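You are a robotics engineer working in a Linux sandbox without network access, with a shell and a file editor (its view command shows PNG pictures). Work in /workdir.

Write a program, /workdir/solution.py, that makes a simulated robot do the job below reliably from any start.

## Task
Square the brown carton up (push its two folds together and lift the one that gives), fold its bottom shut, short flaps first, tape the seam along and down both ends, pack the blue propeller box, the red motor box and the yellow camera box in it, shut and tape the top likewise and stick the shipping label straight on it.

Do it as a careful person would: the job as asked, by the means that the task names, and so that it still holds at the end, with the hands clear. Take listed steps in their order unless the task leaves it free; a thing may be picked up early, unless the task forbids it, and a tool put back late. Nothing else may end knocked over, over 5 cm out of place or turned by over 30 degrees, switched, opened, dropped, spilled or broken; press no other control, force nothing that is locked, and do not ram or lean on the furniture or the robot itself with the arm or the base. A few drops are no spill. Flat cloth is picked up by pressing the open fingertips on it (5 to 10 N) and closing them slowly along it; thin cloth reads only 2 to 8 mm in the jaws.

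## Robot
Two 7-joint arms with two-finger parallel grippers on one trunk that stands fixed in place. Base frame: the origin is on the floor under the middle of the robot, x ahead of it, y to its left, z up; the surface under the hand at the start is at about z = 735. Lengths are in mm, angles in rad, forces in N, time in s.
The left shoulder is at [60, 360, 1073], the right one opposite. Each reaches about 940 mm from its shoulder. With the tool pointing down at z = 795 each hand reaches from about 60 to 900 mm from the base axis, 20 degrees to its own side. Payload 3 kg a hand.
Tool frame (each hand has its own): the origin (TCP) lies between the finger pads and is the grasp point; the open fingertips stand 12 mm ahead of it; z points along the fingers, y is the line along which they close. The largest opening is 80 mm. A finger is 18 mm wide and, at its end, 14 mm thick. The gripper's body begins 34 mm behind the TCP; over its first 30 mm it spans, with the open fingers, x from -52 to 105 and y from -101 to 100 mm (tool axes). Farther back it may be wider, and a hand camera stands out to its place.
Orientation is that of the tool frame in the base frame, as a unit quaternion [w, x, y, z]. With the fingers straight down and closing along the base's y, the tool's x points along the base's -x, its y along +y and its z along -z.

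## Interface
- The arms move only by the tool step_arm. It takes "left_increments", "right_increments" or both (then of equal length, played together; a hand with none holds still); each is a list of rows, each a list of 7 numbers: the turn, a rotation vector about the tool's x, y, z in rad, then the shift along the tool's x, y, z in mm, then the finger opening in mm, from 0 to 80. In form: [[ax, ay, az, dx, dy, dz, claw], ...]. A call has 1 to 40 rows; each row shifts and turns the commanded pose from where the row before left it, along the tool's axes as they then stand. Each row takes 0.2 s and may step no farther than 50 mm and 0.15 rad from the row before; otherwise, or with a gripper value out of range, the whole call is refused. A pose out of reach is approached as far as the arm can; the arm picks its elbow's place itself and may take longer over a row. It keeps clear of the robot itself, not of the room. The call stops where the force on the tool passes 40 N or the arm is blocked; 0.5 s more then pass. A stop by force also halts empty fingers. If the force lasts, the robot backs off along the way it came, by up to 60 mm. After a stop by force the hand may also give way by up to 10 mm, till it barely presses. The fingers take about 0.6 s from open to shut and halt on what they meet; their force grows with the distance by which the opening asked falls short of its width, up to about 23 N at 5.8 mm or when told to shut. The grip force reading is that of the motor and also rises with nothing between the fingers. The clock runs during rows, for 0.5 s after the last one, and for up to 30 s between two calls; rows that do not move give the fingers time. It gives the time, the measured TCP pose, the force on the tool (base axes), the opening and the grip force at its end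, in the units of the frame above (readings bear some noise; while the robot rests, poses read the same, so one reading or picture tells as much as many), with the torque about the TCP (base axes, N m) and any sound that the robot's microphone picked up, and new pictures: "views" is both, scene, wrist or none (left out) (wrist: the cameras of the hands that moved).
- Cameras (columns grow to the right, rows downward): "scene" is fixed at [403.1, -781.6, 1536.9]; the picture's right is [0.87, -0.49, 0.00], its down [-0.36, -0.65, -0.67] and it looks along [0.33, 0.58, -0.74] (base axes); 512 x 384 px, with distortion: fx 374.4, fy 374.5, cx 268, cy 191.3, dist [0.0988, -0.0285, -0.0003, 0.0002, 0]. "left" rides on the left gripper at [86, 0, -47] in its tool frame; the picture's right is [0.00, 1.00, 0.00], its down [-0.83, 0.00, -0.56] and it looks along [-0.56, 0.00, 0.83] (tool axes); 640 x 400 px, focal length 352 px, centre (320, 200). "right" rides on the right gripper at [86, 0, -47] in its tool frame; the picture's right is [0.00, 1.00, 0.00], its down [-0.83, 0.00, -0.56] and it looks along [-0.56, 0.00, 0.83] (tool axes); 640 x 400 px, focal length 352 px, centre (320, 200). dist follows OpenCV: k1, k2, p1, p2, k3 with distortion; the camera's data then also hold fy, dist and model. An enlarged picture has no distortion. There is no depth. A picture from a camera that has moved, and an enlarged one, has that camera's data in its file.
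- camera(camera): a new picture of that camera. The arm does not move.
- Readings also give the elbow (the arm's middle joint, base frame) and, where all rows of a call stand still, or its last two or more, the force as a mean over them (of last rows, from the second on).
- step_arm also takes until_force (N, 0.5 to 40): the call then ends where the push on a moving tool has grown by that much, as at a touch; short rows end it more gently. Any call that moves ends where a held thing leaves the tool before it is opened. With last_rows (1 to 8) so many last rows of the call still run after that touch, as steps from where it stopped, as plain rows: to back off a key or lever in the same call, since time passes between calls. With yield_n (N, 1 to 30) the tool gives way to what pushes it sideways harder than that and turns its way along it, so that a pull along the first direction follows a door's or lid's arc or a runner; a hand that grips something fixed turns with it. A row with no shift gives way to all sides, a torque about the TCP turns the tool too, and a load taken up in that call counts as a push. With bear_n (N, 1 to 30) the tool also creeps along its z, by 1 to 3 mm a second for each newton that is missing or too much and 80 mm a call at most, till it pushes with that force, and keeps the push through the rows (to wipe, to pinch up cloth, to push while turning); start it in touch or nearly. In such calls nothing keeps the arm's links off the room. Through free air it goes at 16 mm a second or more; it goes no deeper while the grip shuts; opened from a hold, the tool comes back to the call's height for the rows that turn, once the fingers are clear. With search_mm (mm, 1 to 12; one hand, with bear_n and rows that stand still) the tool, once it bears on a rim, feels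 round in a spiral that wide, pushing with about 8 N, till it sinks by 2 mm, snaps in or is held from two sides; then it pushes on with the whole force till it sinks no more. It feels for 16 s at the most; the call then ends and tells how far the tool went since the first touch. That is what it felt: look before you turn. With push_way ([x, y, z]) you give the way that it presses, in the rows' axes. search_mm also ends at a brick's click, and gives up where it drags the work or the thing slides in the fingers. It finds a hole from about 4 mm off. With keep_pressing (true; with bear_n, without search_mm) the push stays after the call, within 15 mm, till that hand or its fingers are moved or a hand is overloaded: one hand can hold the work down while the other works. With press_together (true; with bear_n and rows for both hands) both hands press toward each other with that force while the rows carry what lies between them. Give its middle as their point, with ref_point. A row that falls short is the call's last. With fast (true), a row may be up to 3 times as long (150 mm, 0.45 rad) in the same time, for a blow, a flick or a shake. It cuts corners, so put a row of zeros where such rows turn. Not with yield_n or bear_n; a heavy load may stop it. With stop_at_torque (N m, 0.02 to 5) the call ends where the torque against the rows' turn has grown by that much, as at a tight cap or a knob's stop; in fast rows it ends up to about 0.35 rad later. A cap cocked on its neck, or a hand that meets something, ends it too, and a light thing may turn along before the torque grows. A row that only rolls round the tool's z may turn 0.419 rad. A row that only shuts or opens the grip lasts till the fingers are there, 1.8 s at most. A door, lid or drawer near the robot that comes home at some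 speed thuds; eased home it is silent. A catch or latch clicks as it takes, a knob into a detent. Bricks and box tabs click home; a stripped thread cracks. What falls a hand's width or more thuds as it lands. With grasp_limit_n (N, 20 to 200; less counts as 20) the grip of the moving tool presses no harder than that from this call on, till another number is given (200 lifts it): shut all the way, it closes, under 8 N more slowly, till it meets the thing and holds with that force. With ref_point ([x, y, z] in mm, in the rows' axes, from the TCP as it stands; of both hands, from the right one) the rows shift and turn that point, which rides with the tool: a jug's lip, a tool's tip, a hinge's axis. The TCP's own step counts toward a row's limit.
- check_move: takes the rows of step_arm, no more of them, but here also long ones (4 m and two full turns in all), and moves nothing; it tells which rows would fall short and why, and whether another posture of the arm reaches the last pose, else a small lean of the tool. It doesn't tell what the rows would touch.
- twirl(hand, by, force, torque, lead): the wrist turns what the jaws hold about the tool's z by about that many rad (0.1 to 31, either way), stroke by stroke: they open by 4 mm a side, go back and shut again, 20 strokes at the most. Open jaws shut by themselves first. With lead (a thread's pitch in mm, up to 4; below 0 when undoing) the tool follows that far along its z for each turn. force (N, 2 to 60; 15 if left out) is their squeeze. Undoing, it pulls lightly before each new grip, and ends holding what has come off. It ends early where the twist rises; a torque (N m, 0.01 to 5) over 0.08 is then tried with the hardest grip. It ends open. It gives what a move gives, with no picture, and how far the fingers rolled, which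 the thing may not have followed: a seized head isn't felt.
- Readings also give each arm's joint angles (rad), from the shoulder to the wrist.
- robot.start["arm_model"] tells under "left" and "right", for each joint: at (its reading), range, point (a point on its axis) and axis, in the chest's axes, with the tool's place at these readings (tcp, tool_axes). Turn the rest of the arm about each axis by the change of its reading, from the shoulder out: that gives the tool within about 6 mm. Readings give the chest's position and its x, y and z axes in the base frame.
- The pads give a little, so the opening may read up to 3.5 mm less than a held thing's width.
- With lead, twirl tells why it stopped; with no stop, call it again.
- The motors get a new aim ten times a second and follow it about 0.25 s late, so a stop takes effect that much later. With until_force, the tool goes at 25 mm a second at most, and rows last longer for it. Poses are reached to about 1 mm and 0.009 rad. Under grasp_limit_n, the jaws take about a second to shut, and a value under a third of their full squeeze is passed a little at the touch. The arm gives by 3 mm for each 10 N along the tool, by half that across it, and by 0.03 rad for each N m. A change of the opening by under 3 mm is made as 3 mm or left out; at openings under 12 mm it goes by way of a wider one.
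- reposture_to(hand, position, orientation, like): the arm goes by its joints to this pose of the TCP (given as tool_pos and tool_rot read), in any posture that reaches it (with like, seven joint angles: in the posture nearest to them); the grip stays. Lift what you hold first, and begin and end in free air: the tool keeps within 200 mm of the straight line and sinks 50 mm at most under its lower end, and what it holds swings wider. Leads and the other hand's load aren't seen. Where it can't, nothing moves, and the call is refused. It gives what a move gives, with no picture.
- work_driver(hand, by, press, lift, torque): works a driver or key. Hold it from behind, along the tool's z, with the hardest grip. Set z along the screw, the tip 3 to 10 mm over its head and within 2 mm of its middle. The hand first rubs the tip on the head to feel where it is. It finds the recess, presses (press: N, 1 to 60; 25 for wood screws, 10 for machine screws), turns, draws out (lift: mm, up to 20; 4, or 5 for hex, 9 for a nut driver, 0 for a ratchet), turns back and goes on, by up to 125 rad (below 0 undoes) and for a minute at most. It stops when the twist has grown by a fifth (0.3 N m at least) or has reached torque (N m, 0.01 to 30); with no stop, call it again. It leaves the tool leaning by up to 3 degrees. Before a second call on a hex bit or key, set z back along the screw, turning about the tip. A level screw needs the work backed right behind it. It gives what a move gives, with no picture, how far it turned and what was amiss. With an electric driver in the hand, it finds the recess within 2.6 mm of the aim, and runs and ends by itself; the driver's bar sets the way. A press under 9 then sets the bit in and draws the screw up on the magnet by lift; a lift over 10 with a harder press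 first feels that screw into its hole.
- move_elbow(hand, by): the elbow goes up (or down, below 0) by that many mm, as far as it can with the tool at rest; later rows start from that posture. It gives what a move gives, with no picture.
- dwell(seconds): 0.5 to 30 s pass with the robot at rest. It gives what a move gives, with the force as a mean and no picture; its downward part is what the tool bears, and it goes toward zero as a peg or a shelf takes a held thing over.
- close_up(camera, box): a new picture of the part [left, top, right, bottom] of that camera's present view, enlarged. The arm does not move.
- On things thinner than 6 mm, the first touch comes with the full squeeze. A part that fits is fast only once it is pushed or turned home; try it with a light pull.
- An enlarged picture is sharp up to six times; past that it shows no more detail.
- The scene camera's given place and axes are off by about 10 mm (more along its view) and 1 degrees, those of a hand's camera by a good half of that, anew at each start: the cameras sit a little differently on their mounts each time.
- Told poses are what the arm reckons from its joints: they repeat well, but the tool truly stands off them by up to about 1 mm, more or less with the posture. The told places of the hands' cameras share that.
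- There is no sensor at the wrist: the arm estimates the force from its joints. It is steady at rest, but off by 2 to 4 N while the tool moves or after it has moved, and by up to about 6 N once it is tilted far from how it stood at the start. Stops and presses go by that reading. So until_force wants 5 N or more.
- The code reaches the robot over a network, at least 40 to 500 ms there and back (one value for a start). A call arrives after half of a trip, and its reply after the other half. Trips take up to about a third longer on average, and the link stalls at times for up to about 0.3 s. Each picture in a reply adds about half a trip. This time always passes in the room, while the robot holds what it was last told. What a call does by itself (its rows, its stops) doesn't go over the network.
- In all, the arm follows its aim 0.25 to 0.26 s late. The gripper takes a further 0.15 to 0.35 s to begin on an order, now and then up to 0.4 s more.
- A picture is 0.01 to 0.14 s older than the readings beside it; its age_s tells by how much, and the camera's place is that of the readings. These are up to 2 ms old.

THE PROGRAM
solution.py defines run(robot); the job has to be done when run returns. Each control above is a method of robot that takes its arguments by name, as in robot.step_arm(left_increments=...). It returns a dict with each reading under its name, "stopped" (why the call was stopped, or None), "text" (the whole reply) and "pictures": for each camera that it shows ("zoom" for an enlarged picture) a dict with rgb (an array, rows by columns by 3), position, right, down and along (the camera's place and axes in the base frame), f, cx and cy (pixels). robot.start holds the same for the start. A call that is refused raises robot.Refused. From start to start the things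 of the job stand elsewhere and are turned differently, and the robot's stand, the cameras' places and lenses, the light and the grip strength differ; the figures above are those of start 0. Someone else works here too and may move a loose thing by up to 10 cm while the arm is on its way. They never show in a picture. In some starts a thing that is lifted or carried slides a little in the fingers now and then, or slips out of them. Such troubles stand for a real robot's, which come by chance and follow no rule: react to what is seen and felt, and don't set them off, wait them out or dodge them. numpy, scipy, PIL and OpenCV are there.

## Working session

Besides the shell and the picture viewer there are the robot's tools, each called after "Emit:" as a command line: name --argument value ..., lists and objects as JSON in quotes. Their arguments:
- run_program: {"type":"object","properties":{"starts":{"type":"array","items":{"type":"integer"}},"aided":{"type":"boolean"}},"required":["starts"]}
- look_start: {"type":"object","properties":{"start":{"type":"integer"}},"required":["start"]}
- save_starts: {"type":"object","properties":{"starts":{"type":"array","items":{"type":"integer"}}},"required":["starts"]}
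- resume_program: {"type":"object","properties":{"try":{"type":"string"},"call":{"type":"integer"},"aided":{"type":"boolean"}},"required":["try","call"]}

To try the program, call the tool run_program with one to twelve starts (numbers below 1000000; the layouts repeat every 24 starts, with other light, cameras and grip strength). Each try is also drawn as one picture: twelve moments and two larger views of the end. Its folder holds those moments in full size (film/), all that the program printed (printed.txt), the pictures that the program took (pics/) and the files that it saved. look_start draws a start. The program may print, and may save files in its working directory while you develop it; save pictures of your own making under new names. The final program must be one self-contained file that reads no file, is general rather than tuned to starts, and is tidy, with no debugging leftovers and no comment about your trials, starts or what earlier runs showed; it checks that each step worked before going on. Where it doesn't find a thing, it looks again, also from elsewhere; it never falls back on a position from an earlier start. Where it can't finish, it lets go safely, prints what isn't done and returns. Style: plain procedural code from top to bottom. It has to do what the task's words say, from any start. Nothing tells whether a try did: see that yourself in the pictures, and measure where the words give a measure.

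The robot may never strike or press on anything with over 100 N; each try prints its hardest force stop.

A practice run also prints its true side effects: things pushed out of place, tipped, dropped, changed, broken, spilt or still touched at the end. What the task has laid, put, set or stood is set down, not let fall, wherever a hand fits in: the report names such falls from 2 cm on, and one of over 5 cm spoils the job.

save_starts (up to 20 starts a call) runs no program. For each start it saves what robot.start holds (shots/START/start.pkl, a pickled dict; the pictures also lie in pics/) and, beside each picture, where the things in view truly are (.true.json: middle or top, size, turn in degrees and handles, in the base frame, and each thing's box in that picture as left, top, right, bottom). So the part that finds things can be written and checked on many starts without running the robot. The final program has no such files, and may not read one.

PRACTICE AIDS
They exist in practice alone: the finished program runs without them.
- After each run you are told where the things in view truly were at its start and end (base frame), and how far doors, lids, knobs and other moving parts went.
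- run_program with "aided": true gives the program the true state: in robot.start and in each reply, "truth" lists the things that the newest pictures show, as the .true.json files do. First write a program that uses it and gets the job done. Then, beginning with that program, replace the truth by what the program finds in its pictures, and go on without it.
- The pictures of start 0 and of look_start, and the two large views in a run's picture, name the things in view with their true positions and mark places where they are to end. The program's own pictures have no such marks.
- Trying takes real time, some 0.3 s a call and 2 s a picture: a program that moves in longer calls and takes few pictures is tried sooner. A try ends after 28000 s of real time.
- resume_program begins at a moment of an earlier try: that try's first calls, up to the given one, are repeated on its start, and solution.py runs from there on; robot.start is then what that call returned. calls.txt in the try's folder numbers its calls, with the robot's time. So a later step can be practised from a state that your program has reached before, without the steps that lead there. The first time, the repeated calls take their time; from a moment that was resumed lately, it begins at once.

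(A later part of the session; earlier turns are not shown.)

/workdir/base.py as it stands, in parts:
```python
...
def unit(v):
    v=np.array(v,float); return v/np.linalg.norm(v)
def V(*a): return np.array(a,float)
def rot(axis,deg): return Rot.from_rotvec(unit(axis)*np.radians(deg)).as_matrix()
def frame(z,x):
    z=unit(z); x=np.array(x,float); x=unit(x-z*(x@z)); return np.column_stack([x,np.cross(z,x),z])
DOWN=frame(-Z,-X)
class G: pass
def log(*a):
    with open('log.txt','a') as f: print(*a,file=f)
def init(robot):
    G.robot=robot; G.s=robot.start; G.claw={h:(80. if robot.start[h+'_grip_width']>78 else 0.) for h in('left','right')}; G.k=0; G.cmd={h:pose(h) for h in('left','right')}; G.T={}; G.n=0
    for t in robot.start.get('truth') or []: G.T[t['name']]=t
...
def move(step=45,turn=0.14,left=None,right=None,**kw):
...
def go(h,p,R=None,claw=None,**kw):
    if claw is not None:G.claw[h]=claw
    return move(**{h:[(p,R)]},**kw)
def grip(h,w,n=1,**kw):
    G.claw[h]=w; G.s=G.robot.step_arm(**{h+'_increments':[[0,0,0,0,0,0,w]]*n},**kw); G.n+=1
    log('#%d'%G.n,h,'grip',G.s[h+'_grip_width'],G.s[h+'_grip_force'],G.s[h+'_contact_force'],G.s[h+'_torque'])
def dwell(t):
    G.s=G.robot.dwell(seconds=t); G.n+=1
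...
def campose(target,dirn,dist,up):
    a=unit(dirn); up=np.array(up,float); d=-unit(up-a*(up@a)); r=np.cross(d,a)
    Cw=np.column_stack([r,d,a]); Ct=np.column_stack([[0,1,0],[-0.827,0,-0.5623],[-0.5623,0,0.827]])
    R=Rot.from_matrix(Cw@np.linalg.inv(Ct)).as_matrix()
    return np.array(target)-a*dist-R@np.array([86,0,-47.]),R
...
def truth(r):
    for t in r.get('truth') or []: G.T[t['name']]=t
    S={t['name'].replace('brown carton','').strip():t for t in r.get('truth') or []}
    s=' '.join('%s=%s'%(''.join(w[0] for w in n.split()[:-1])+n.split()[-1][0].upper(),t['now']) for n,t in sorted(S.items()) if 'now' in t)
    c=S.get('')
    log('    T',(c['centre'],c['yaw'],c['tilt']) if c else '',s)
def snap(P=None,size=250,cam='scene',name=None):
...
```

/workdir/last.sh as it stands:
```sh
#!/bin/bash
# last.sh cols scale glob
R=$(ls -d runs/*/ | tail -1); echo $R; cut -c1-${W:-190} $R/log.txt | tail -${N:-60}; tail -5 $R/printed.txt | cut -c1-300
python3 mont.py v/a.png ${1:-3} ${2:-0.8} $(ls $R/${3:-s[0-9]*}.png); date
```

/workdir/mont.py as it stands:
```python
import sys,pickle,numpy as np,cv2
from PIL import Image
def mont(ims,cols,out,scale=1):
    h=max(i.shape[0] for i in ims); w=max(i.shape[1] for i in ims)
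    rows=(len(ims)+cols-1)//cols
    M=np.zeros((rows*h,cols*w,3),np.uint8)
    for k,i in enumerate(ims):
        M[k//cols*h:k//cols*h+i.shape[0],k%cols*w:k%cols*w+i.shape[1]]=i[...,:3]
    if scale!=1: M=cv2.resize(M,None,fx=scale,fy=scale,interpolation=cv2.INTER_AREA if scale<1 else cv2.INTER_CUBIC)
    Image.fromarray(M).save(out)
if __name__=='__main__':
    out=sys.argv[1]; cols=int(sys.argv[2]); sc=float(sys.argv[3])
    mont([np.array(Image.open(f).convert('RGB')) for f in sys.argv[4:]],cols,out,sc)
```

```bash
cd /workdir; N=100 W=140 ./last.sh
```

```text
runs/010_start8/
#1 t4 left to [700.  68. 751.] err [-0.1 -0.4  0.4] [0.  0.2 0. ] F [0.6, -3.0, 1.3] g 50.0 0.0 
#1 t4 right to [ 705. -378.  756.] err [ 0.2 -0.1 -0.5] [ 0.   0.2 -0.2] F [-1.8, 0.6, 0.1] g 50.0 0.0 
#2 t5 left to [700.  45. 751.] err [ 2.9 12.8  0.2] [ 0.9  0.2 -0.1] F [-2.3, 24.7, 4.9] g 50.1 0.4 
#2 t5 right to [ 705. -355.  756.] err [ -0.3 -13.7   0.2] [-0.7  0.1 -0.5] F [-0.2, -25.0, -0.3] g 50.0 0.1 
    T ([707.0, -70.0, 737.0], -90.0, 0) bbF=0.0 btF=0.0 bW=177.9 fbF=0.0 ftF=0.0 lbF=0.0 ltF=0.0 lW=2.1
#4 t6 left to [700.  45. 751.] err [ 2.9 12.9  0.2] [ 0.9  0.2 -0.1] F [-1.0, 24.8, 4.4] g 50.1 0.2 
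#4 t6 right to [ 705. -355.  762.] err [  0.3 -13.8   1.2] [-0.8  0.2 -0.4] F [0.6, -25.5, -1.4] g 50.0 0.0 
    T ([707.0, -70.0, 737.0], -90.0, 0) bbF=0.0 btF=0.0 bW=175.5 fbF=0.0 ftF=0.0 lbF=0.0 ltF=0.0 lW=4.5
#6 t7 left to [700.  46. 751.] err [ 2.7 12.1  0.2] [0.8 0.2 0. ] F [-0.5, 22.7, 3.2] g 50.1 0.3 
#6 t7 right to [ 705. -355.  768.] err [  0.6 -12.5   1.3] [-0.7  0.1 -0.4] F [0.2, -23.6, 0.1] g 50.0 0.1 
    T ([707.0, -70.0, 737.0], -90.0, 0) bbF=0.0 btF=0.0 bW=173.5 fbF=0.0 ftF=0.0 lbF=0.0 ltF=0.0 lW=6.5
#8 t8 left to [700.  49. 751.] err [2.4 9.3 0.2] [ 0.7  0.2 -0.2] F [-0.2, 18.5, 2.7] g 50.1 1.2 
#8 t8 right to [ 705. -357.  777.] err [ 0.2 -9.5  0.6] [-0.5  0.2 -0.3] F [0.5, -18.2, -1.1] g 50.0 0.0 
    T ([707.0, -70.0, 737.0], -90.0, 0) bbF=0.0 btF=0.0 bW=170.6 fbF=0.0 ftF=0.0 lbF=0.0 ltF=0.0 lW=9.4
#10 t9 left to [700.  53. 751.] err [1.7 5.8 0.3] [ 0.4  0.2 -0.2] F [-0.8, 12.5, 1.7] g 50.1 0.3 
#10 t9 right to [ 705. -358.  791.] err [-0.2 -5.9  0.6] [-0.3  0.  -0.3] F [0.8, -12.0, 0.0] g 49.8 0.0 
    T ([706.0, -70.0, 737.0], -90.0, 0) bbF=0.0 btF=0.0 bW=165.8 fbF=0.0 ftF=0.0 lbF=0.0 ltF=0.0 lW=14.2
#12 t11 left to [700.  54. 751.] err [1.1 5.1 0.1] [0.4 0.2 0. ] F [-0.2, 10.9, 1.4] g 50.1 0.9 
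#12 t11 right to [ 705. -354.  808.] err [ 0.5 -4.8  1.4] [-0.3  0.  -0.2] F [0.3, -11.4, -0.3] g 50.0 0.1 
    T ([706.0, -70.0, 737.0], -90.0, 0) bbF=0.0 btF=0.0 bW=159.7 fbF=0.0 ftF=0.0 lbF=0.0 ltF=0.0 lW=20.3
#14 t12 left to [700.  54. 751.] err [ 1.1  4.8 -0.1] [0.4 0.2 0. ] F [-0.2, 10.6, 1.9] g 50.1 0.5 
#14 t12 right to [ 705. -341.  835.] err [ 0.3 -4.7  2.1] [-0.2  0.  -0.3] F [-0.9, -11.1, 2.7] g 50.0 0.2 
    T ([706.0, -71.0, 737.0], -90.0, 0) bbF=0.0 btF=0.0 bW=149.3 fbF=0.0 ftF=0.0 lbF=0.0 ltF=0.0 lW=30.7
#16 t15 left to [700.  54. 751.] err [ 0.9  4.7 -0.4] [0.4 0.2 0.2] F [0.2, 9.8, 0.2] g 50.1 0.5 
#16 t15 right to [ 705. -314.  870.] err [ 0.8 -3.7  3.4] [-0.2  0.  -0.3] F [0.7, -8.7, 4.3] g 49.8 0.1 
    T ([706.0, -72.0, 737.0], -90.0, 0) bbF=0.0 btF=0.0 bW=133.6 fbF=0.0 ftF=0.0 lbF=0.0 ltF=0.0 lW=46.4
   snap s01
    T ([706.0, -72.0, 737.0], -90.0, 0) bbF=0.0 btF=0.0 bW=133.6 fbF=0.0 ftF=0.0 lbF=0.0 ltF=0.0 lW=46.5 rbF=-0.0
#19 t16 left to [700.  80. 760.] err [-0.1 -0.8  1. ] [-0.2  0.   0. ] F [-0.1, -2.5, -2.2] g 50.0 0.1 
    T ([707.0, -45.0, 737.0], -89.0, 0) bbF=0.0 btF=0.0 bW=173.8 fbF=0.1 ftF=0.4 lbF=0.0 ltF=0.0 lW=6.2 rbF=-0.0
#21 t18 left to [560. 150. 950.] err [0.5 0.6 0.4] [-0.1 -0.1  0. ] F [2.3, -0.2, -1.0] g 50.0 0.0 
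    T ([707.0, -45.0, 737.0], -89.0, 0) bbF=0.0 btF=0.0 bW=173.8 fbF=0.1 ftF=0.4 lbF=0.0 lW=6.2 rbF=-0.0
#23 t20 right to [ 705. -279.  893.] err [ 0.2  0.8 -0.3] [ 0.   0.2 -0.2] F [-0.7, -2.1, -1.8] g 50.0 0.1 
    T ([707.0, -45.0, 737.0], -89.0, 0) bbF=0.0 btF=0.0 bW=173.8 fbF=0.1 ftF=0.4 lbF=0.0 ltF=0.0 lW=6.2 rbF=-0.0
#25 t22 right to [ 705. -238.  910.] err [-0.1  0.3 -0.7] [ 0.   0.2 -0.2] F [-1.3, -1.3, -0.1] g 50.0 0.1 
    T ([707.0, -45.0, 737.0], -89.0, 0) bbF=0.0 btF=0.0 bW=173.8 fbF=0.1 ftF=0.4 lbF=0.0 ltF=0.0 lW=6.2 rbF=-0.0
#27 t23 right to [ 705. -194.  916.] err [ 0.1  0.2 -0.7] [ 0.   0.2 -0.2] F [-1.1, -1.4, 0.0] g 50.0 0.1 
    T ([707.0, -45.0, 737.0], -89.0, 0) bbF=0.0 btF=0.0 bW=173.8 fbF=0.1 ftF=0.4 lbF=0.0 ltF=0.0 lW=6.2 rbF=-0.0
#29 t25 right to [ 705. -150.  910.] err [ 0.2  0.1 -0.6] [ 0.   0.2 -0.2] F [-0.5, -2.0, 0.5] g 50.0 0.0 
    T ([707.0, -45.0, 737.0], -89.0, 0) bbF=0.0 btF=0.0 bW=173.8 fbF=0.1 ftF=0.4 lbF=0.0 ltF=0.0 lW=6.2 rbF=-0.0
   snap s02
    T ([707.0, -45.0, 737.0], -89.0, 0) bbF=0.0 btF=0.0 bW=173.8 fbF=0.1 ftF=0.4 lbF=0.0 ltF=0.0 lW=6.2
#32 t27 right to [ 705. -194.  920.] err [ 0.   0.3 -0.3] [ 0.1  0.1 -0.2] F [-0.3, 1.6, -0.5] g 50.0 0.1 
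#33 t32 right to [ 705. -380.  930.] err [ 0.3 -0.2 -1.3] [ 0.1  0.1 -0.2] F [-0.6, 1.5, -0.8] g 50.0 0.0 
    T ([707.0, -45.0, 737.0], -89.0, 0) bbF=0.0 btF=0.0 bW=173.8 fbF=0.1 ftF=0.4 lbF=0.0 ltF=0.0 lW=6.2
    T ([707.0, -45.0, 737.0], -89.0, 0) bbF=0.0 btF=0.0 bW=173.8 fbF=0.1 ftF=0.4 lbF=0.0 ltF=0.0 lW=6.2
   snap s03
    T ([707.0, -45.0, 737.0], -89.0, 0) bbF=0.0 btF=0.0 bW=173.8 fbF=0.1 ftF=0.4 lbF=0.0 ltF=0.0 lW=6.2
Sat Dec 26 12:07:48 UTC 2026
```

View /workdir/v/a.png

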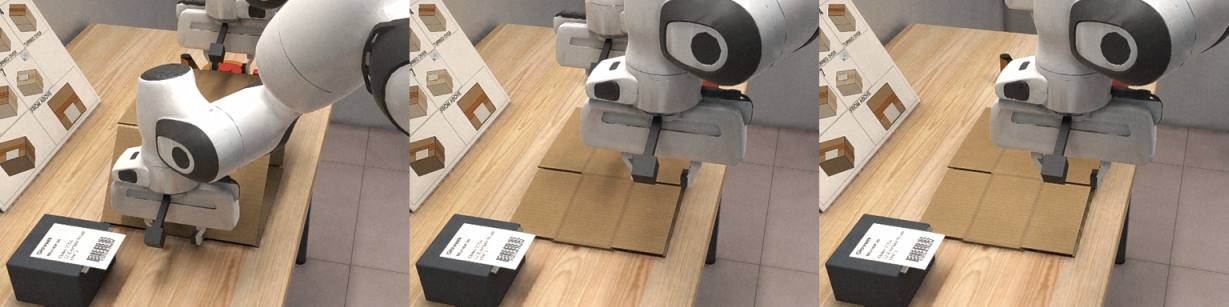

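```bash
cd /workdir
cat > rect.py <<'E'
import json,numpy as np,cv2
from PIL import Image
def load(f):
    c=json.load(open(f[:-4]+'.json' if f.endswith('png') else f)); c={k:np.array(v) if isinstance(v,list) else v for k,v in c.items()}
    c['rgb']=np.array(Image.open(f.rsplit('.',1)[0]+'.png').convert('RGB')); return c
def rect(c,O,U,W,ur,wr,res=.3,st=20):
    xs=np.arange(*ur,res); ys=np.arange(wr[1],wr[0],-res); A,B=np.meshgrid(xs,ys)
    P=np.array(O)+A[...,None]*np.array(U)+B[...,None]*np.array(W)-c['position']
    z=P@c['along']; u=c['cx']+c['f']*(P@c['right'])/z; v=c['cy']+c['f']*(P@c['down'])/z
    o=cv2.remap(c['rgb'],(u-.5).astype('f4'),(v-.5).astype('f4'),cv2.INTER_CUBIC); g=o.copy()
    if st:
      for x in range(-1000,1000,st):
        i=int((x-xs[0])/res); cv2.line(g,(i,0),(i,3000),(0,255,0) if x else (255,0,0),1)
        j=int((ys[0]-x)/res); cv2.line(g,(0,j),(3000,j),(0,255,0) if x else (255,0,0),1)
      o=cv2.addWeighted(o,.6,g,.4,0)
      for x in range(-1000,1000,st):
        cv2.putText(o,str(x),(int((x-xs[0])/res),12),0,.35,(0,0,255)); cv2.putText(o,str(x),(0,int((ys[0]-x)/res)),0,.35,(0,0,255))
    return o
E
python3 - <<'E'
from rect import *; from mont import mont
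a=np.radians(5);U=[np.cos(a),np.sin(a),0];W=[-np.sin(a),np.cos(a),0]
c=load('runs/004_start8/pics/013_zoom.png')
o=[rect(c,[719,-488,z],U,W,(-170,170),(-75,75),.25,10) for z in (791,781)]
mont(o,1,'v/a.png')
E
```

```text
(no output)
```

View /workdir/v/a.png

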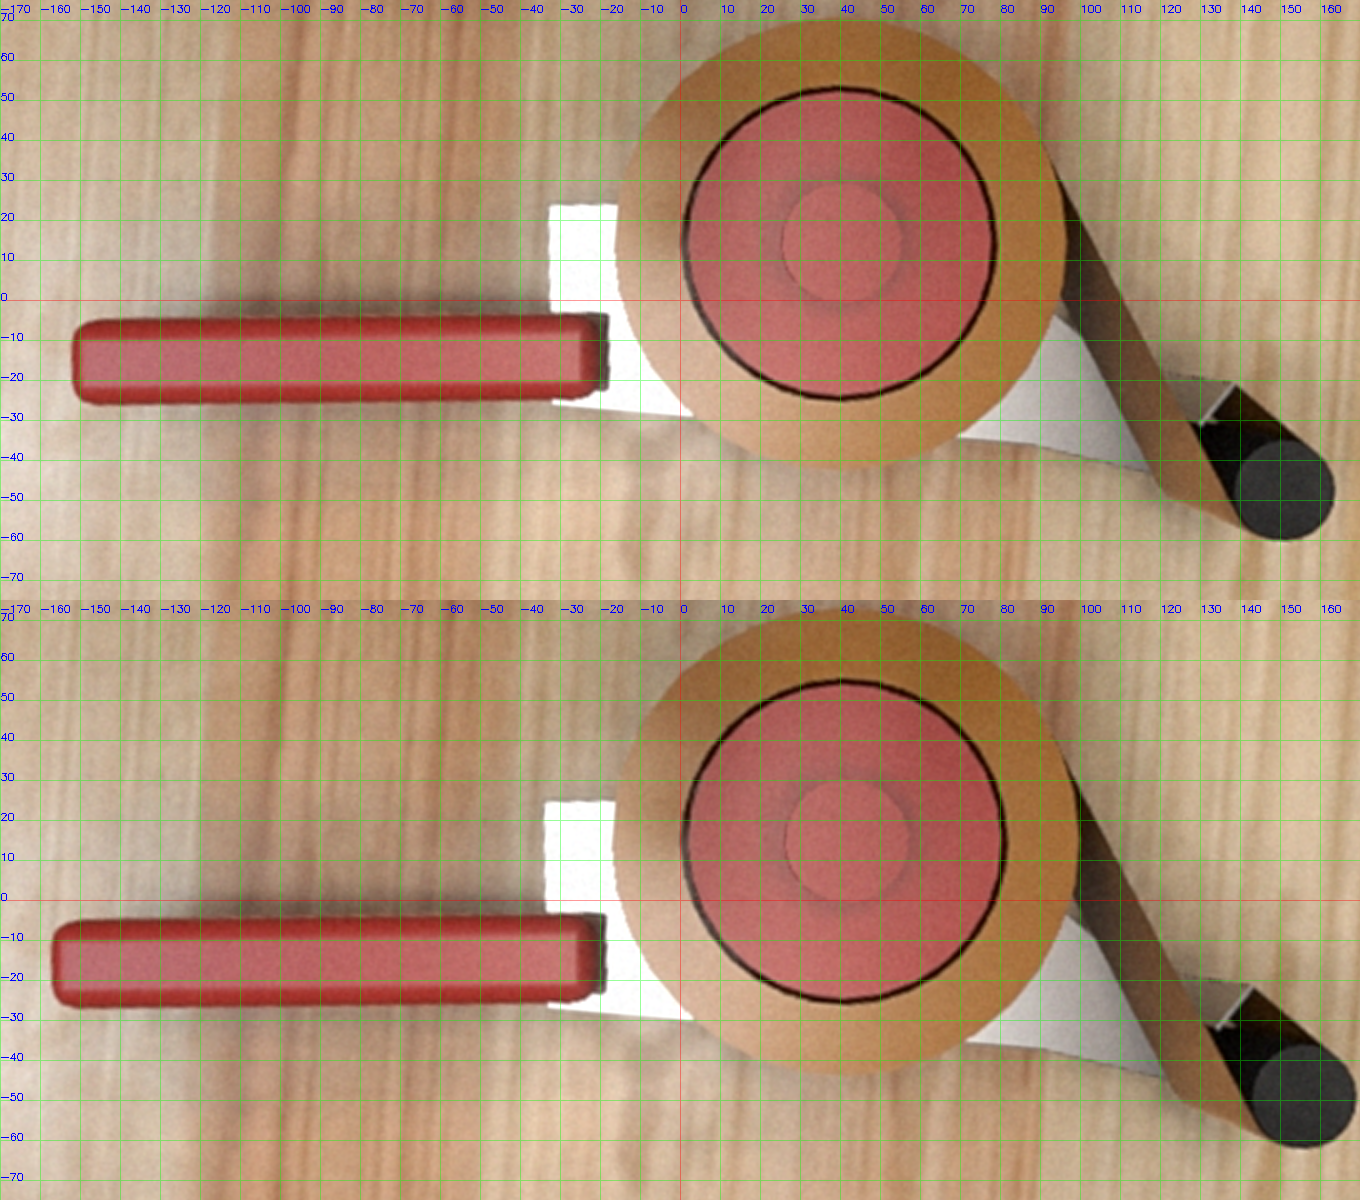

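```bash
cd /workdir
cat > kin.py <<'E'
import pickle,numpy as np
from scipy.spatial.transform import Rotation as Rot
M=pickle.load(open('/workdir/shots/0/start.pkl','rb'))['arm_model']; CH=np.array([0,0,1073.])
def rodr(a,t):
    K=np.array([[0,-a[2],a[1]],[a[2],0,-a[0]],[-a[1],a[0],0]]); return np.eye(3)+np.sin(t)*K+(1-np.cos(t))*K@K
A={h:{k:np.array(v,float) for k,v in m.items()} for h,m in M.items()}
def fk(h,q):
    m=A[h]; R=np.eye(3); t=CH.copy(); P=[];AX=[]
    for i in range(7):
        a=m['axis'][i]/np.linalg.norm(m['axis'][i]); p=m['point'][i]; P.append(R@p+t); AX.append(R@a)
        Q=rodr(a,q[i]-m['at'][i]); t=t+R@(p-Q@p); R=R@Q
    return R@m['tcp']+t,R@m['tool_axes'].T,np.array(P),np.array(AX)
def ik(h,p,R,q0,it=80,ref=None,marg=0.05):
    q=np.array(q0,float); lo,hi=A[h]['range'].T; lo=lo+marg; hi=hi-marg
    for k in range(it):
        t,Rr,P,AX=fk(h,q); e=np.r_[(p-t)/300,Rot.from_matrix(R@Rr.T).as_rotvec()]
        J=np.vstack([np.cross(AX,t-P).T/300,AX.T]); Ji=J.T@np.linalg.inv(J@J.T+2e-3*np.eye(6))
        d=Ji@e
        if ref is not None and k<it-15: d+=(np.eye(7)-Ji@J)@(ref-q)*.2
        elif np.linalg.norm(e)<1e-3: break
        d*=min(1,.4/np.abs(d).max()); q=np.clip(q+d,lo,hi)
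    return q,np.linalg.norm(e)
def margin(h,q):
    lo,hi=A[h]['range'].T; return np.minimum(q-lo,hi-q).min()
def sols(h,p,R,n=30,seed=0):
    r=np.random.default_rng(seed); lo,hi=A[h]['range'].T; out=[]; ref=np.array([0,0,0,1.9,0,1.2,-.7])
    for i in range(n):
        q,e=ik(h,np.array(p,float),R,r.uniform(lo,hi)*[.5,.5,.5,1,1,1,1],ref=ref)
        if e<3e-3 and all(np.abs(q-o).max()>.4 for o in out): out.append(q)
    return out
E
python3 - <<'E'
from base import *; from kin import *
for name,T in [('T=+Y',Y),('T=-X+Y',unit(-X+Y)),('T=-X',-X)]:
  for xs in (-1,1):
    print(name,'x=%+du'%xs)
    for tau,d,z in [(-20,-132,790),(0,0,850),(55,132,790)]:
        u=-Z*np.cos(np.radians(tau))-T*np.sin(np.radians(tau)); w=-T*np.cos(np.radians(tau))+Z*np.sin(np.radians(tau)); s=np.cross(u,w)
        p=V(680,-150,z)+T*d-186*u+33*w; R=frame(-s,xs*u)
        print('  ',tau,np.round(p),[(str(np.round(q,1)),round(margin('right',q),2)) for q in sols('right',p,R,12)][:3])
E
```

```text
T=+Y x=-1u
   -20 [ 680. -377.  953.] []
   0 [ 680. -183. 1036.] [('[ 0.2  0.2  0.2  2.3 -2.7  1.  -0.3]', np.float64(0.16))]
   55 [680. 115. 924.] [('[ 0.9  0.8 -0.2  1.6 -2.1  1.  -1.5]', np.float64(0.74))]
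T=+Y x=+1u
   -20 [ 680. -377.  953.] []
   0 [ 680. -183. 1036.] [('[ 0.4  0.2 -0.1  2.3 -2.7  0.9 -3.4]', np.float64(0.17))]
   55 [680. 115. 924.] [('[ 0.7  0.8  0.2  1.7 -2.3  1.2  1.6]', np.float64(0.49))]
T=-X+Y x=-1u
   -20 [ 840. -310.  953.] [('[ 2.2 -1.5 -1.8  1.6  1.   0.2  1. ]', np.float64(0.27)), ('[-0.5  0.8  0.5  1.6  1.9  0.9  0.9]', np.float64(0.91))]
   0 [ 703. -173. 1036.] [('[-0.2  0.3  0.3  2.2  2.3  1.   0.4]', np.float64(0.52))]
   55 [492.  38. 924.] []
T=-X+Y x=+1u
   -20 [ 840. -310.  953.] [('[-0.3  0.8  0.2  1.6  2.   1.  -2.2]', np.float64(0.85))]
   0 [ 703. -173. 1036.] [('[-1.1  1.6  1.6  1.8  2.8  0.   1.9]', np.float64(0.07)), ('[ 0.1  0.3  0.   2.2  2.4  1.  -2.7]', np.float64(0.49)), ('[ 2.1 -1.5 -1.7  2.3 -0.4 -0.5 -1.3]', np.float64(0.12))]
   55 [492.  38. 924.] [('[ 2.3  1.5 -1.2  2.4 -2.7  1.  -2.8]', np.float64(0.11)), ('[-0.8  1.4  1.2  2.4  2.7  0.9  1. ]', np.float64(0.14))]
T=-X x=-1u
   -20 [ 907. -150.  953.] []
   0 [ 713. -150. 1036.] [('[-0.3  0.6  0.3  1.7  1.4  1.4  0.8]', np.float64(1.11))]
   55 [ 415. -150.  924.] [('[-0.1  0.2  0.1  2.6  1.6  1.5 -0.7]', np.float64(0.39))]
T=-X x=+1u
   -20 [ 907. -150.  953.] []
   0 [ 713. -150. 1036.] [('[ 2.1 -1.6 -1.6  1.8 -0.   0.8 -1.6]', np.float64(0.09)), ('[-0.3  0.6  0.4  1.7  1.4  1.4 -2.3]', np.float64(1.09))]
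   55 [ 415. -150.  924.] []
```

```bash
cd /workdir; python3 - <<'E'
s=open('base.py').read()
s+='''
def tr(): truth(G.robot.camera(camera='left')); G.n+=1
def thing(n):
    t=G.T.get(n); log('    ',n,t and {k:v for k,v in t.items() if k not in('name','box')}); return t
'''
open('base.py','w').write(s)
E
cat base.py > solution.py; cat >> solution.py <<'E'
GR=V(-40,-17,0)
def gun(P,T,tau,N=Z):
    a=np.radians(tau); u=-N*np.cos(a)-T*np.sin(a); w=-T*np.cos(a)+N*np.sin(a); s=np.cross(u,w)
    return np.array(P)+(GR[0]-141.5)*u+(GR[1]+50.5)*w, frame(-s,-u)
def run(robot):
    init(robot)
    g=G.T['red tape gun']; Rg=rot(Z,g['yaw']); p=V(*g['centre'])+Rg@GR; R=Rg@DOWN
    move(right=[(p+V(0,0,150),R,50)],left=[campose([700,-150,790],[0.3,-1,-0.5],330,Z*-1)])
    go('right',p,R); grip('right',0,4); snap(cam='right')
    go('right',p+V(0,0,60),R,step=15); dwell(1); log(G.s['text']); snap(cam='right'); thing('red tape gun')
    go('right',p+V(0,0,250),R)
    go('right',*gun([760,-150,830],-X,10)); snap(cam='right'); thing('red tape gun'); snap(cam='left'); log(G.s['text'])
    go('right',*gun([760,-150,775],-X,10))
    go('right',*gun([760,-150,745],-X,10),until_force=6); snap(cam='left')
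    P=G.cmd['right'][0]; log(P-gun([760,-150,745],-X,10)[0])
    go('right',P-V(0,0,4),step=2);  snap(cam='left')
    for k in range(1,5):
        go('right',P-V(25*k,0,4),step=6); log(G.s['right_torque'],G.s['text'] if 'sound' in G.s['text'] else ''); snap(cam='left')
    snap(cam='right')
E
```

```text
(no output)
```

Emit:
run_program --starts '[8]' --aided true

```text
start 8: the program ran to its end; ended at 29 s after 25 calls; force stops 0; side effects: order gun is still touched; picture: runs/011_start8/film.png
truly, at the start (base frame, mm): brown carton middle [705.0, -70.0, 737.0], turned -90.0 degrees; blue propeller box middle [747.0, 333.0, 750.0], turned 92.0 degrees; brown carton inside top [660.0, -70.0, 823.0], turned -90.0 degrees; red motor box middle [651.0, 280.0, 752.0], turned -178.0 degrees; yellow camera box middle [554.0, 326.0, 752.0], turned -17.0 degrees; shipping label middle [805.0, 185.0, 810.0], turned -90.0 degrees; brown carton back bottom flap middle [611.0, -240.0, 747.0], turned to 0.0 degrees (shut 90.0, open 0.0); brown carton back wall middle [705.0, -240.0, 747.0], turned to 178.0 degrees (shut 90.0, open 0.0); brown carton front bottom flap middle [611.0, -70.0, 737.0], turned to 0.0 degrees (shut 90.0, open 0.0); brown carton left bottom flap middle [615.0, -35.0, 744.0], turned to 0.0 degrees (shut 90.0, open 0.0); brown carton left wall middle [705.0, -35.0, 744.0], turned to 2.0 degrees (shut 90.0, open 0.0); brown carton back top flap middle [799.0, -240.0, 747.0], turned to 0.0 degrees (shut 90.0, open 0.0); brown carton front top flap middle [799.0, -70.0, 737.0], turned to 0.0 degrees (shut 90.0, open 0.0); brown carton left top flap middle [795.0, -35.0, 744.0], turned to 0.0 degrees (shut 90.0, open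 0.0); red tape gun middle [719.0, -488.0, 764.0], turned 5.0 degrees
truly, at the end (base frame, mm): brown carton middle [705.0, -70.0, 737.0], turned -90.0 degrees; blue propeller box middle [747.0, 333.0, 750.0], turned 92.0 degrees; brown carton inside top [660.0, -70.0, 823.0], turned -90.0 degrees; red motor box middle [651.0, 280.0, 752.0], turned -178.0 degrees; yellow camera box middle [554.0, 326.0, 752.0], turned -17.0 degrees; shipping label middle [805.0, 185.0, 810.0], turned -90.0 degrees; red tape gun middle [687.0, -150.0, 909.0], turned 1.0 degrees; brown carton left bottom flap middle [615.0, -35.0, 744.0], turned to 0.0 degrees (shut 90.0, open 0.0); brown carton left wall middle [705.0, -35.0, 744.0], turned to 2.0 degrees (shut 90.0, open 0.0); brown carton back wall middle [705.0, -240.0, 747.0], turned to 178.0 degrees (shut 90.0, open 0.0); brown carton back bottom flap middle [611.0, -240.0, 746.0], turned to 0.0 degrees (shut 90.0, open 0.0); brown carton front bottom flap middle [611.0, -70.0, 737.0], turned to 0.1 degrees (shut 90.0, open 0.0); brown carton back top flap middle [799.0, -240.0, 746.0], turned to 0.4 degrees (shut 90.0, open 0.0); brown carton left top flap middle [795.0, -35.0, 744.0], turned to 0.0 degrees (shut 90.0, open 0.0); brown carton front top flap middle [799.0, -70.0, 737.0], turned to 0.1 degrees (shut 90.0, open 0.0); label feeder middle [831.0, 185.0, 772.0], turned -90.0 degrees
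truly, parts that move: brown carton back bottom flap turns from 90 (shut) to 0 (open) degrees: 0 at the start, 0 to 0 on the way, 0 at the end; brown carton back wall turns from 90 (shut) to 0 (open) degrees: 178 at the start, 178 to 178 on the way, 178 at the end; brown carton front bottom flap turns from 90 (shut) to 0 (open) degrees: 0 at the start, 0 to 0.1 on the way, 0.1 at the end; brown carton left bottom flap turns from 90 (shut) to 0 (open) degrees: 0 at the start, 0 to 0 on the way, 0 at the end; brown carton left wall turns from 90 (shut) to 0 (open) degrees: 2 at the start, 2 to 2 on the way, 2 at the end; brown carton back top flap turns from 90 (shut) to 0 (open) degrees: 0 at the start, 0 to 0.4 on the way, 0.4 at the end; brown carton front top flap turns from 90 (shut) to 0 (open) degrees: 0 at the start, 0 to 0.1 on the way, 0.1 at the end; brown carton left top flap turns from 90 (shut) to 0 (open) degrees: 0 at the start, 0 to 0 on the way, 0 at the end
```

```bash
cd /workdir; N=100 W=200 ./last.sh | grep -v "^left_\|chest\|    T "
```

```text
runs/011_start8/
#1 t3 left to [643.  41. 935.] err [-0.2  0.6  0.7] [0.  0.  0.3] F [-1.1, -0.5, -1.4] g 79.9 0.0 
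#1 t3 right to [ 681. -508.  914.] err [0.7 1.2 0.4] [-0.1  0.1  0. ] F [-1.4, -0.1, -1.8] g 50.0 0.0 
#2 t6 right to [ 681. -508.  764.] err [-0.4  0.1 -0.2] [-0.   0.1  0. ] F [-1.5, 1.3, 0.3] g 50.0 0.1 
#3 right grip 21.8 44.1 [-0.4, 0.9, 0.7] [-0.15, 0.11, 0.1]
   snap s01
#5 t9 right to [ 681. -508.  824.] err [-0.8 -0.2 -0.4] [-0.3  0.6  0. ] F [0.3, 0.5, -5.7] g 21.8 44.1 
time_s: 10.7
right_tool_pos: [680.5, -508.7, 823.6]
right_tool_rot: [0.0, -0.043, 0.999, -0.002]
right_contact_force: [-0.2, 0.1, -5.3]
right_mean force: [-0.02, 0.12, -5.31]
right_torque: [-0.06, 0.15, 0.21]
right_grip_width: 21.8
right_grip_force: 43.7
right_joint angles: [-0.154, 0.616, -0.084, 1.869, 0.075, 0.66, -0.368]
right_elbow: [306.1, -404.8, 1284.0]
   snap s02
     red tape gun {'centre': [719.0, -488.0, 824.0], 'size': [307.0, 125.0, 58.0], 'yaw': 5.0, 'tilt': 0, 'foot_top_z': [794.0, 853.0], 'handles': [[627.0, -513.0, 824.0]]}
#8 t13 right to [ 681. -508. 1014.] err [-0.1 -0.1 -0.9] [-0.2  0.1 -0.1] F [-0.1, 0.8, -5.5] g 21.8 43.8 
#9 t16 right to [ 761. -150. 1015.] err [-0.4 -0.6 -0.6] [0.3 0.1 0.1] F [-0.3, 0.6, -4.0] g 21.8 43.9 
   snap s03
     red tape gun {'centre': [785.0, -151.0, 978.0], 'size': [307.0, 125.0, 58.0], 'yaw': 2.0, 'tilt': 90, 'foot_top_z': [816.0, 1140.0], 'handles': [[752.0, -151.0, 1067.0]]}
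   snap s04
time_s: 16.1
right_tool_pos: [761.1, -150.6, 1014.0]
right_tool_rot: [-0.457, 0.453, 0.54, 0.542]
right_contact_force: [-0.3, 0.6, -4.0]
right_torque: [0.1, 0.32, 0.23]
right_grip_width: 21.8
right_grip_force: 43.9
right_joint angles: [-0.215, 0.799, 0.305, 1.466, 1.403, 1.442, 0.737]
right_elbow: [340.0, -396.0, 1237.2]
right joints allow a turn about the tool's z of: [1.222, -4.363]
#12 t18 right to [ 761. -150.  960.] err [-0.3 -0.1  0.2] [ 0.3 -0.1  0.1] F [-0.9, -0.7, -3.5] g 21.8 43.3 
#13 t19 right to [ 761. -150.  930.] err [ 0.2 -0.4 15.1] [0.2 0.  0.1] F [0.1, 0.8, -3.0] g 21.8 44.2 stopped in row 1 (right hand):  changed by as much as was asked; the commanded 
   snap s05
[ 0.23 -0.4  15.14]
#15 t21 right to [ 762. -150.  941.] err [-0.3  0.2  3.8] [ 0.  -0.2 -0. ] F [0.3, 0.1, 4.1] g 21.8 43.9 
   snap s06
#17 t22 right to [ 737. -150.  941.] err [0.4 0.7 4. ] [ 0.  -0.5 -0. ] F [1.7, 0.7, 4.7] g 21.8 44.3 
[0.09, 0.12, 0.34] 
   snap s07
#19 t24 right to [ 712. -150.  941.] err [0.6 1.  3.8] [ 0.  -0.5 -0. ] F [2.0, 1.1, 5.8] g 21.8 43.8 
[0.15, 0.09, 0.38] 
   snap s08
#21 t26 right to [ 687. -150.  941.] err [1.1 0.1 3.9] [ 0.  -0.5 -0. ] F [2.5, 1.3, 6.0] g 21.8 44.0 
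[0.13, 0.14, 0.41] 
   snap s09
#23 t28 right to [ 662. -150.  941.] err [0.6 0.3 3.9] [-0.  -0.6  0.1] F [2.8, -0.5, 5.3] g 21.8 44.0 
[0.19, 0.15, 0.45] 
   snap s10
   snap s11
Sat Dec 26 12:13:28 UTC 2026
```

View /workdir/v/a.png

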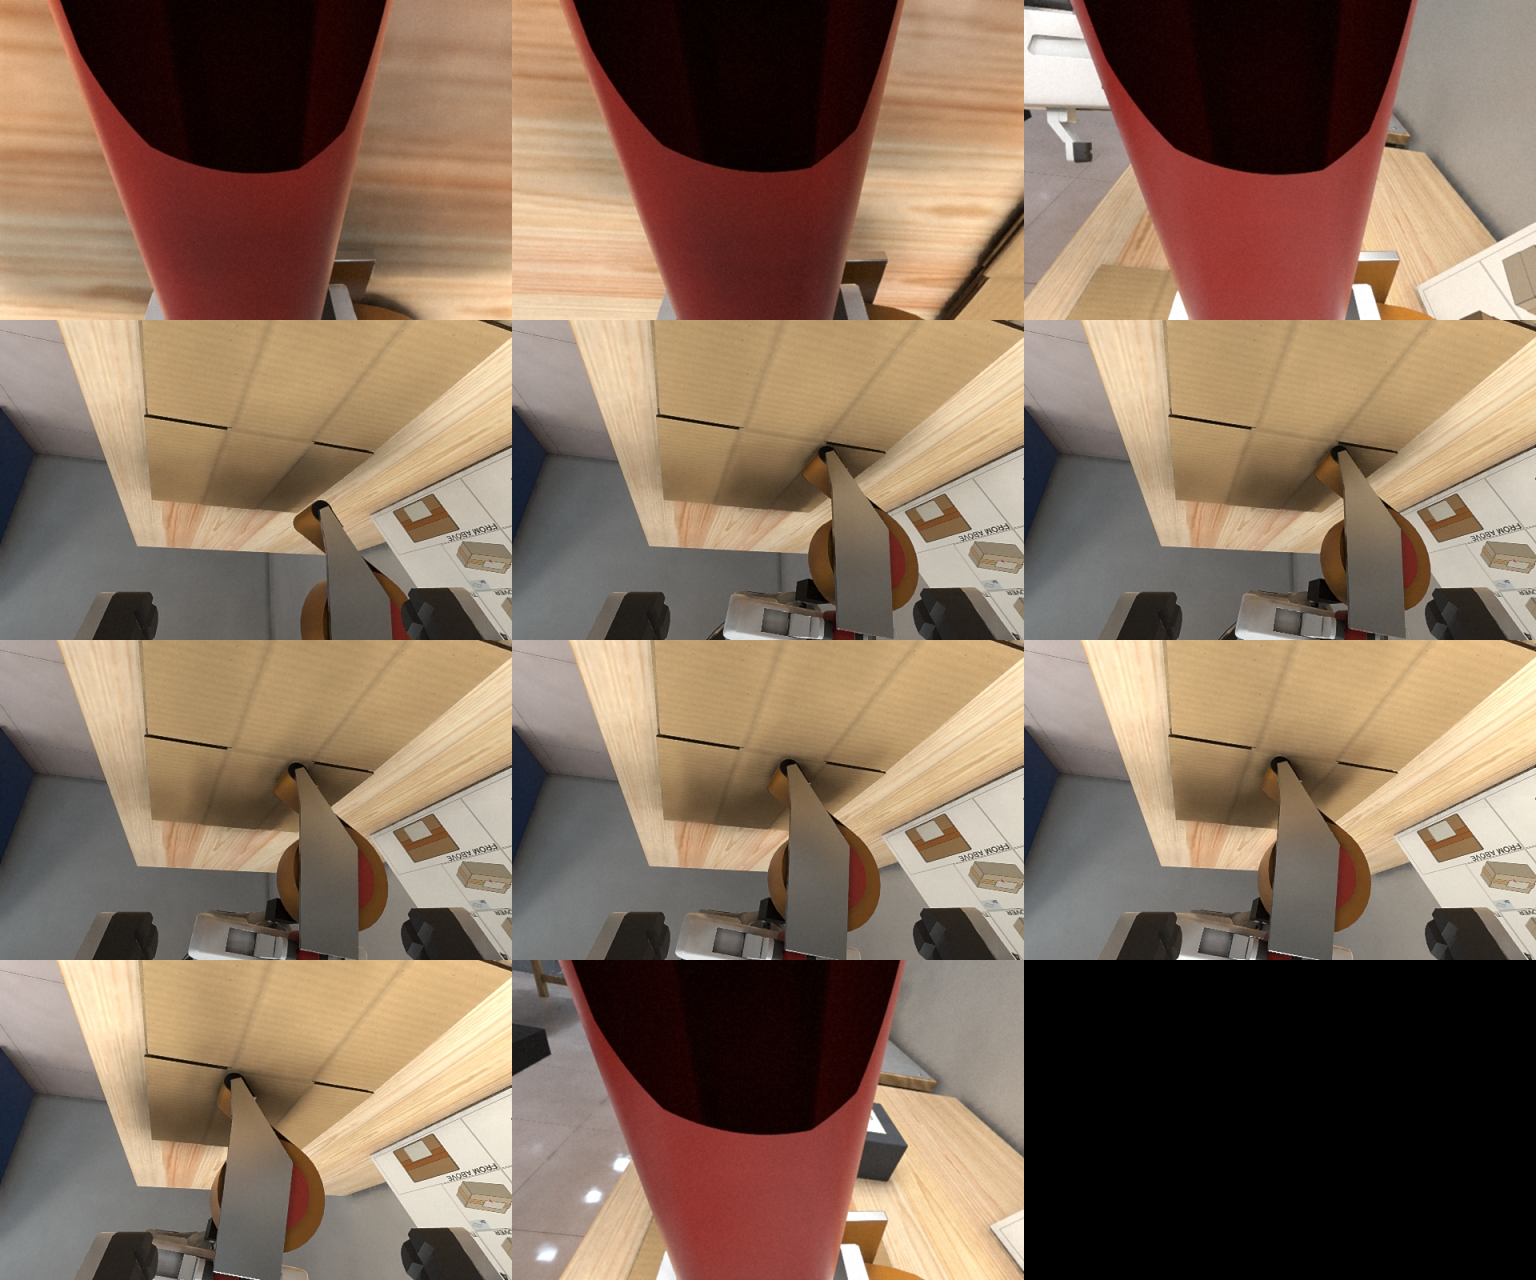

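```bash
cd /workdir
cat >> base.py <<'E'
GR=V(-40,-17,0)
def gun(P,T,tau,N=Z):
    a=np.radians(tau); u=-N*np.cos(a)-T*np.sin(a); w=-T*np.cos(a)+N*np.sin(a); s=np.cross(u,w)
    return np.array(P)+(GR[0]-141.5)*u+(GR[1]+50.5)*w, frame(-s,-u)
def said():
    t=[l for l in G.s['text'].split('\n') if not l.startswith(('left','right','time','chest','stop'))]
    if t: log('   said',t)
E
cat base.py > solution.py; cat >> solution.py <<'E'
def run(robot):
    init(robot); G.claw['right']=0
    for tau,x0,dx in [(60,740,-40),(10,720,-40),(-20,700,-40),(-36,680,-40),(-36,640,40),(60,700,40)]:
        log('== tau',tau,dx)
        go('right',*gun([x0,-160,785],-X,tau))
        go('right',*gun([x0,-160,745],-X,tau),until_force=6)
        P=G.cmd['right'][0]; log(P-gun([x0,-160,745],-X,tau)[0])
        go('right',P-V(0,0,8),step=3); dwell(1); said()
        go('right',P+V(dx,0,-8),step=6); said(); log(G.s['right_torque'])
        go('right',P+V(dx,0,25),step=6); said()
        snap([x0-20,-160,770],70,cam='left')
E
```

```text
(no output)
```

Emit:
resume_program --try "runs/011_start8" --call 12 --aided true

```text
start 8: the program ran to its end; ended at 81 s after 48 calls; force stops 0; side effects: order gun is still touched; picture: runs/012_start8/film.png
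truly, at the start (base frame, mm): brown carton middle [705.0, -70.0, 737.0], turned -90.0 degrees; blue propeller box middle [747.0, 333.0, 750.0], turned 92.0 degrees; brown carton inside top [660.0, -70.0, 823.0], turned -90.0 degrees; red motor box middle [651.0, 280.0, 752.0], turned -178.0 degrees; yellow camera box middle [554.0, 326.0, 752.0], turned -17.0 degrees; shipping label middle [805.0, 185.0, 810.0], turned -90.0 degrees; brown carton back bottom flap middle [611.0, -240.0, 747.0], turned to 0.0 degrees (shut 90.0, open 0.0); brown carton back wall middle [705.0, -240.0, 747.0], turned to 178.0 degrees (shut 90.0, open 0.0); brown carton front bottom flap middle [611.0, -70.0, 737.0], turned to 0.0 degrees (shut 90.0, open 0.0); brown carton left bottom flap middle [615.0, -35.0, 744.0], turned to 0.0 degrees (shut 90.0, open 0.0); brown carton left wall middle [705.0, -35.0, 744.0], turned to 2.0 degrees (shut 90.0, open 0.0); brown carton back top flap middle [799.0, -240.0, 747.0], turned to 0.0 degrees (shut 90.0, open 0.0); brown carton front top flap middle [799.0, -70.0, 737.0], turned to 0.0 degrees (shut 90.0, open 0.0); brown carton left top flap middle [795.0, -35.0, 744.0], turned to 0.0 degrees (shut 90.0, open 0.0); red tape gun middle [719.0, -488.0, 764.0], turned 5.0 degrees
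truly, at the end (base frame, mm): brown carton middle [826.0, -69.0, 737.0], turned -88.0 degrees; blue propeller box middle [747.0, 333.0, 750.0], turned 92.0 degrees; brown carton inside top [782.0, -71.0, 824.0], turned -88.0 degrees; red motor box middle [651.0, 280.0, 752.0], turned -178.0 degrees; yellow camera box middle [554.0, 326.0, 752.0], turned -17.0 degrees; shipping label middle [805.0, 185.0, 810.0], turned -90.0 degrees; red tape gun middle [623.0, -159.0, 913.0], turned 0.0 degrees; brown carton left bottom flap middle [735.0, -38.0, 744.0], turned to 0.0 degrees (shut 90.0, open 0.0); brown carton back bottom flap middle [740.0, -243.0, 746.0], turned to 0.8 degrees (shut 90.0, open 0.0); brown carton front bottom flap middle [733.0, -73.0, 737.0], turned to 0.2 degrees (shut 90.0, open 0.0); brown carton left wall middle [825.0, -34.0, 744.0], turned to 2.0 degrees (shut 90.0, open 0.0); label feeder middle [831.0, 185.0, 772.0], turned -90.0 degrees; brown carton back wall middle [833.0, -239.0, 747.0], turned to 178.0 degrees (shut 90.0, open 0.0); brown carton left top flap middle [915.0, -30.0, 743.0], turned to 0.0 degrees (shut 90.0, open 0.0); brown carton front top flap middle [920.0, -65.0, 737.0], turned to 0.2 degrees (shut 90.0, open 0.0); brown carton back top flap middle [927.0, -235.0, 746.0], turned to 0.0 degrees (shut 90.0, open 0.0)
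truly, parts that move: brown carton back bottom flap turns from 90 (shut) to 0 (open) degrees: 0 at the start, 0 to 0.8 on the way, 0.8 at the end; brown carton back wall turns from 90 (shut) to 0 (open) degrees: 178 at the start, 178 to 178 on the way, 178 at the end; brown carton front bottom flap turns from 90 (shut) to 0 (open) degrees: 0 at the start, 0 to 0.2 on the way, 0.2 at the end; brown carton left bottom flap turns from 90 (shut) to 0 (open) degrees: 0 at the start, 0 to 0 on the way, 0 at the end; brown carton left wall turns from 90 (shut) to 0 (open) degrees: 2 at the start, 2 to 2 on the way, 2 at the end; brown carton back top flap turns from 90 (shut) to 0 (open) degrees: 0 at the start, 0 to 0 on the way, 0 at the end; brown carton front top flap turns from 90 (shut) to 0 (open) degrees: 0 at the start, 0 to 0.2 on the way, 0.2 at the end; brown carton left top flap turns from 90 (shut) to 0 (open) degrees: 0 at the start, 0 to 0 on the way, 0 at the end
```

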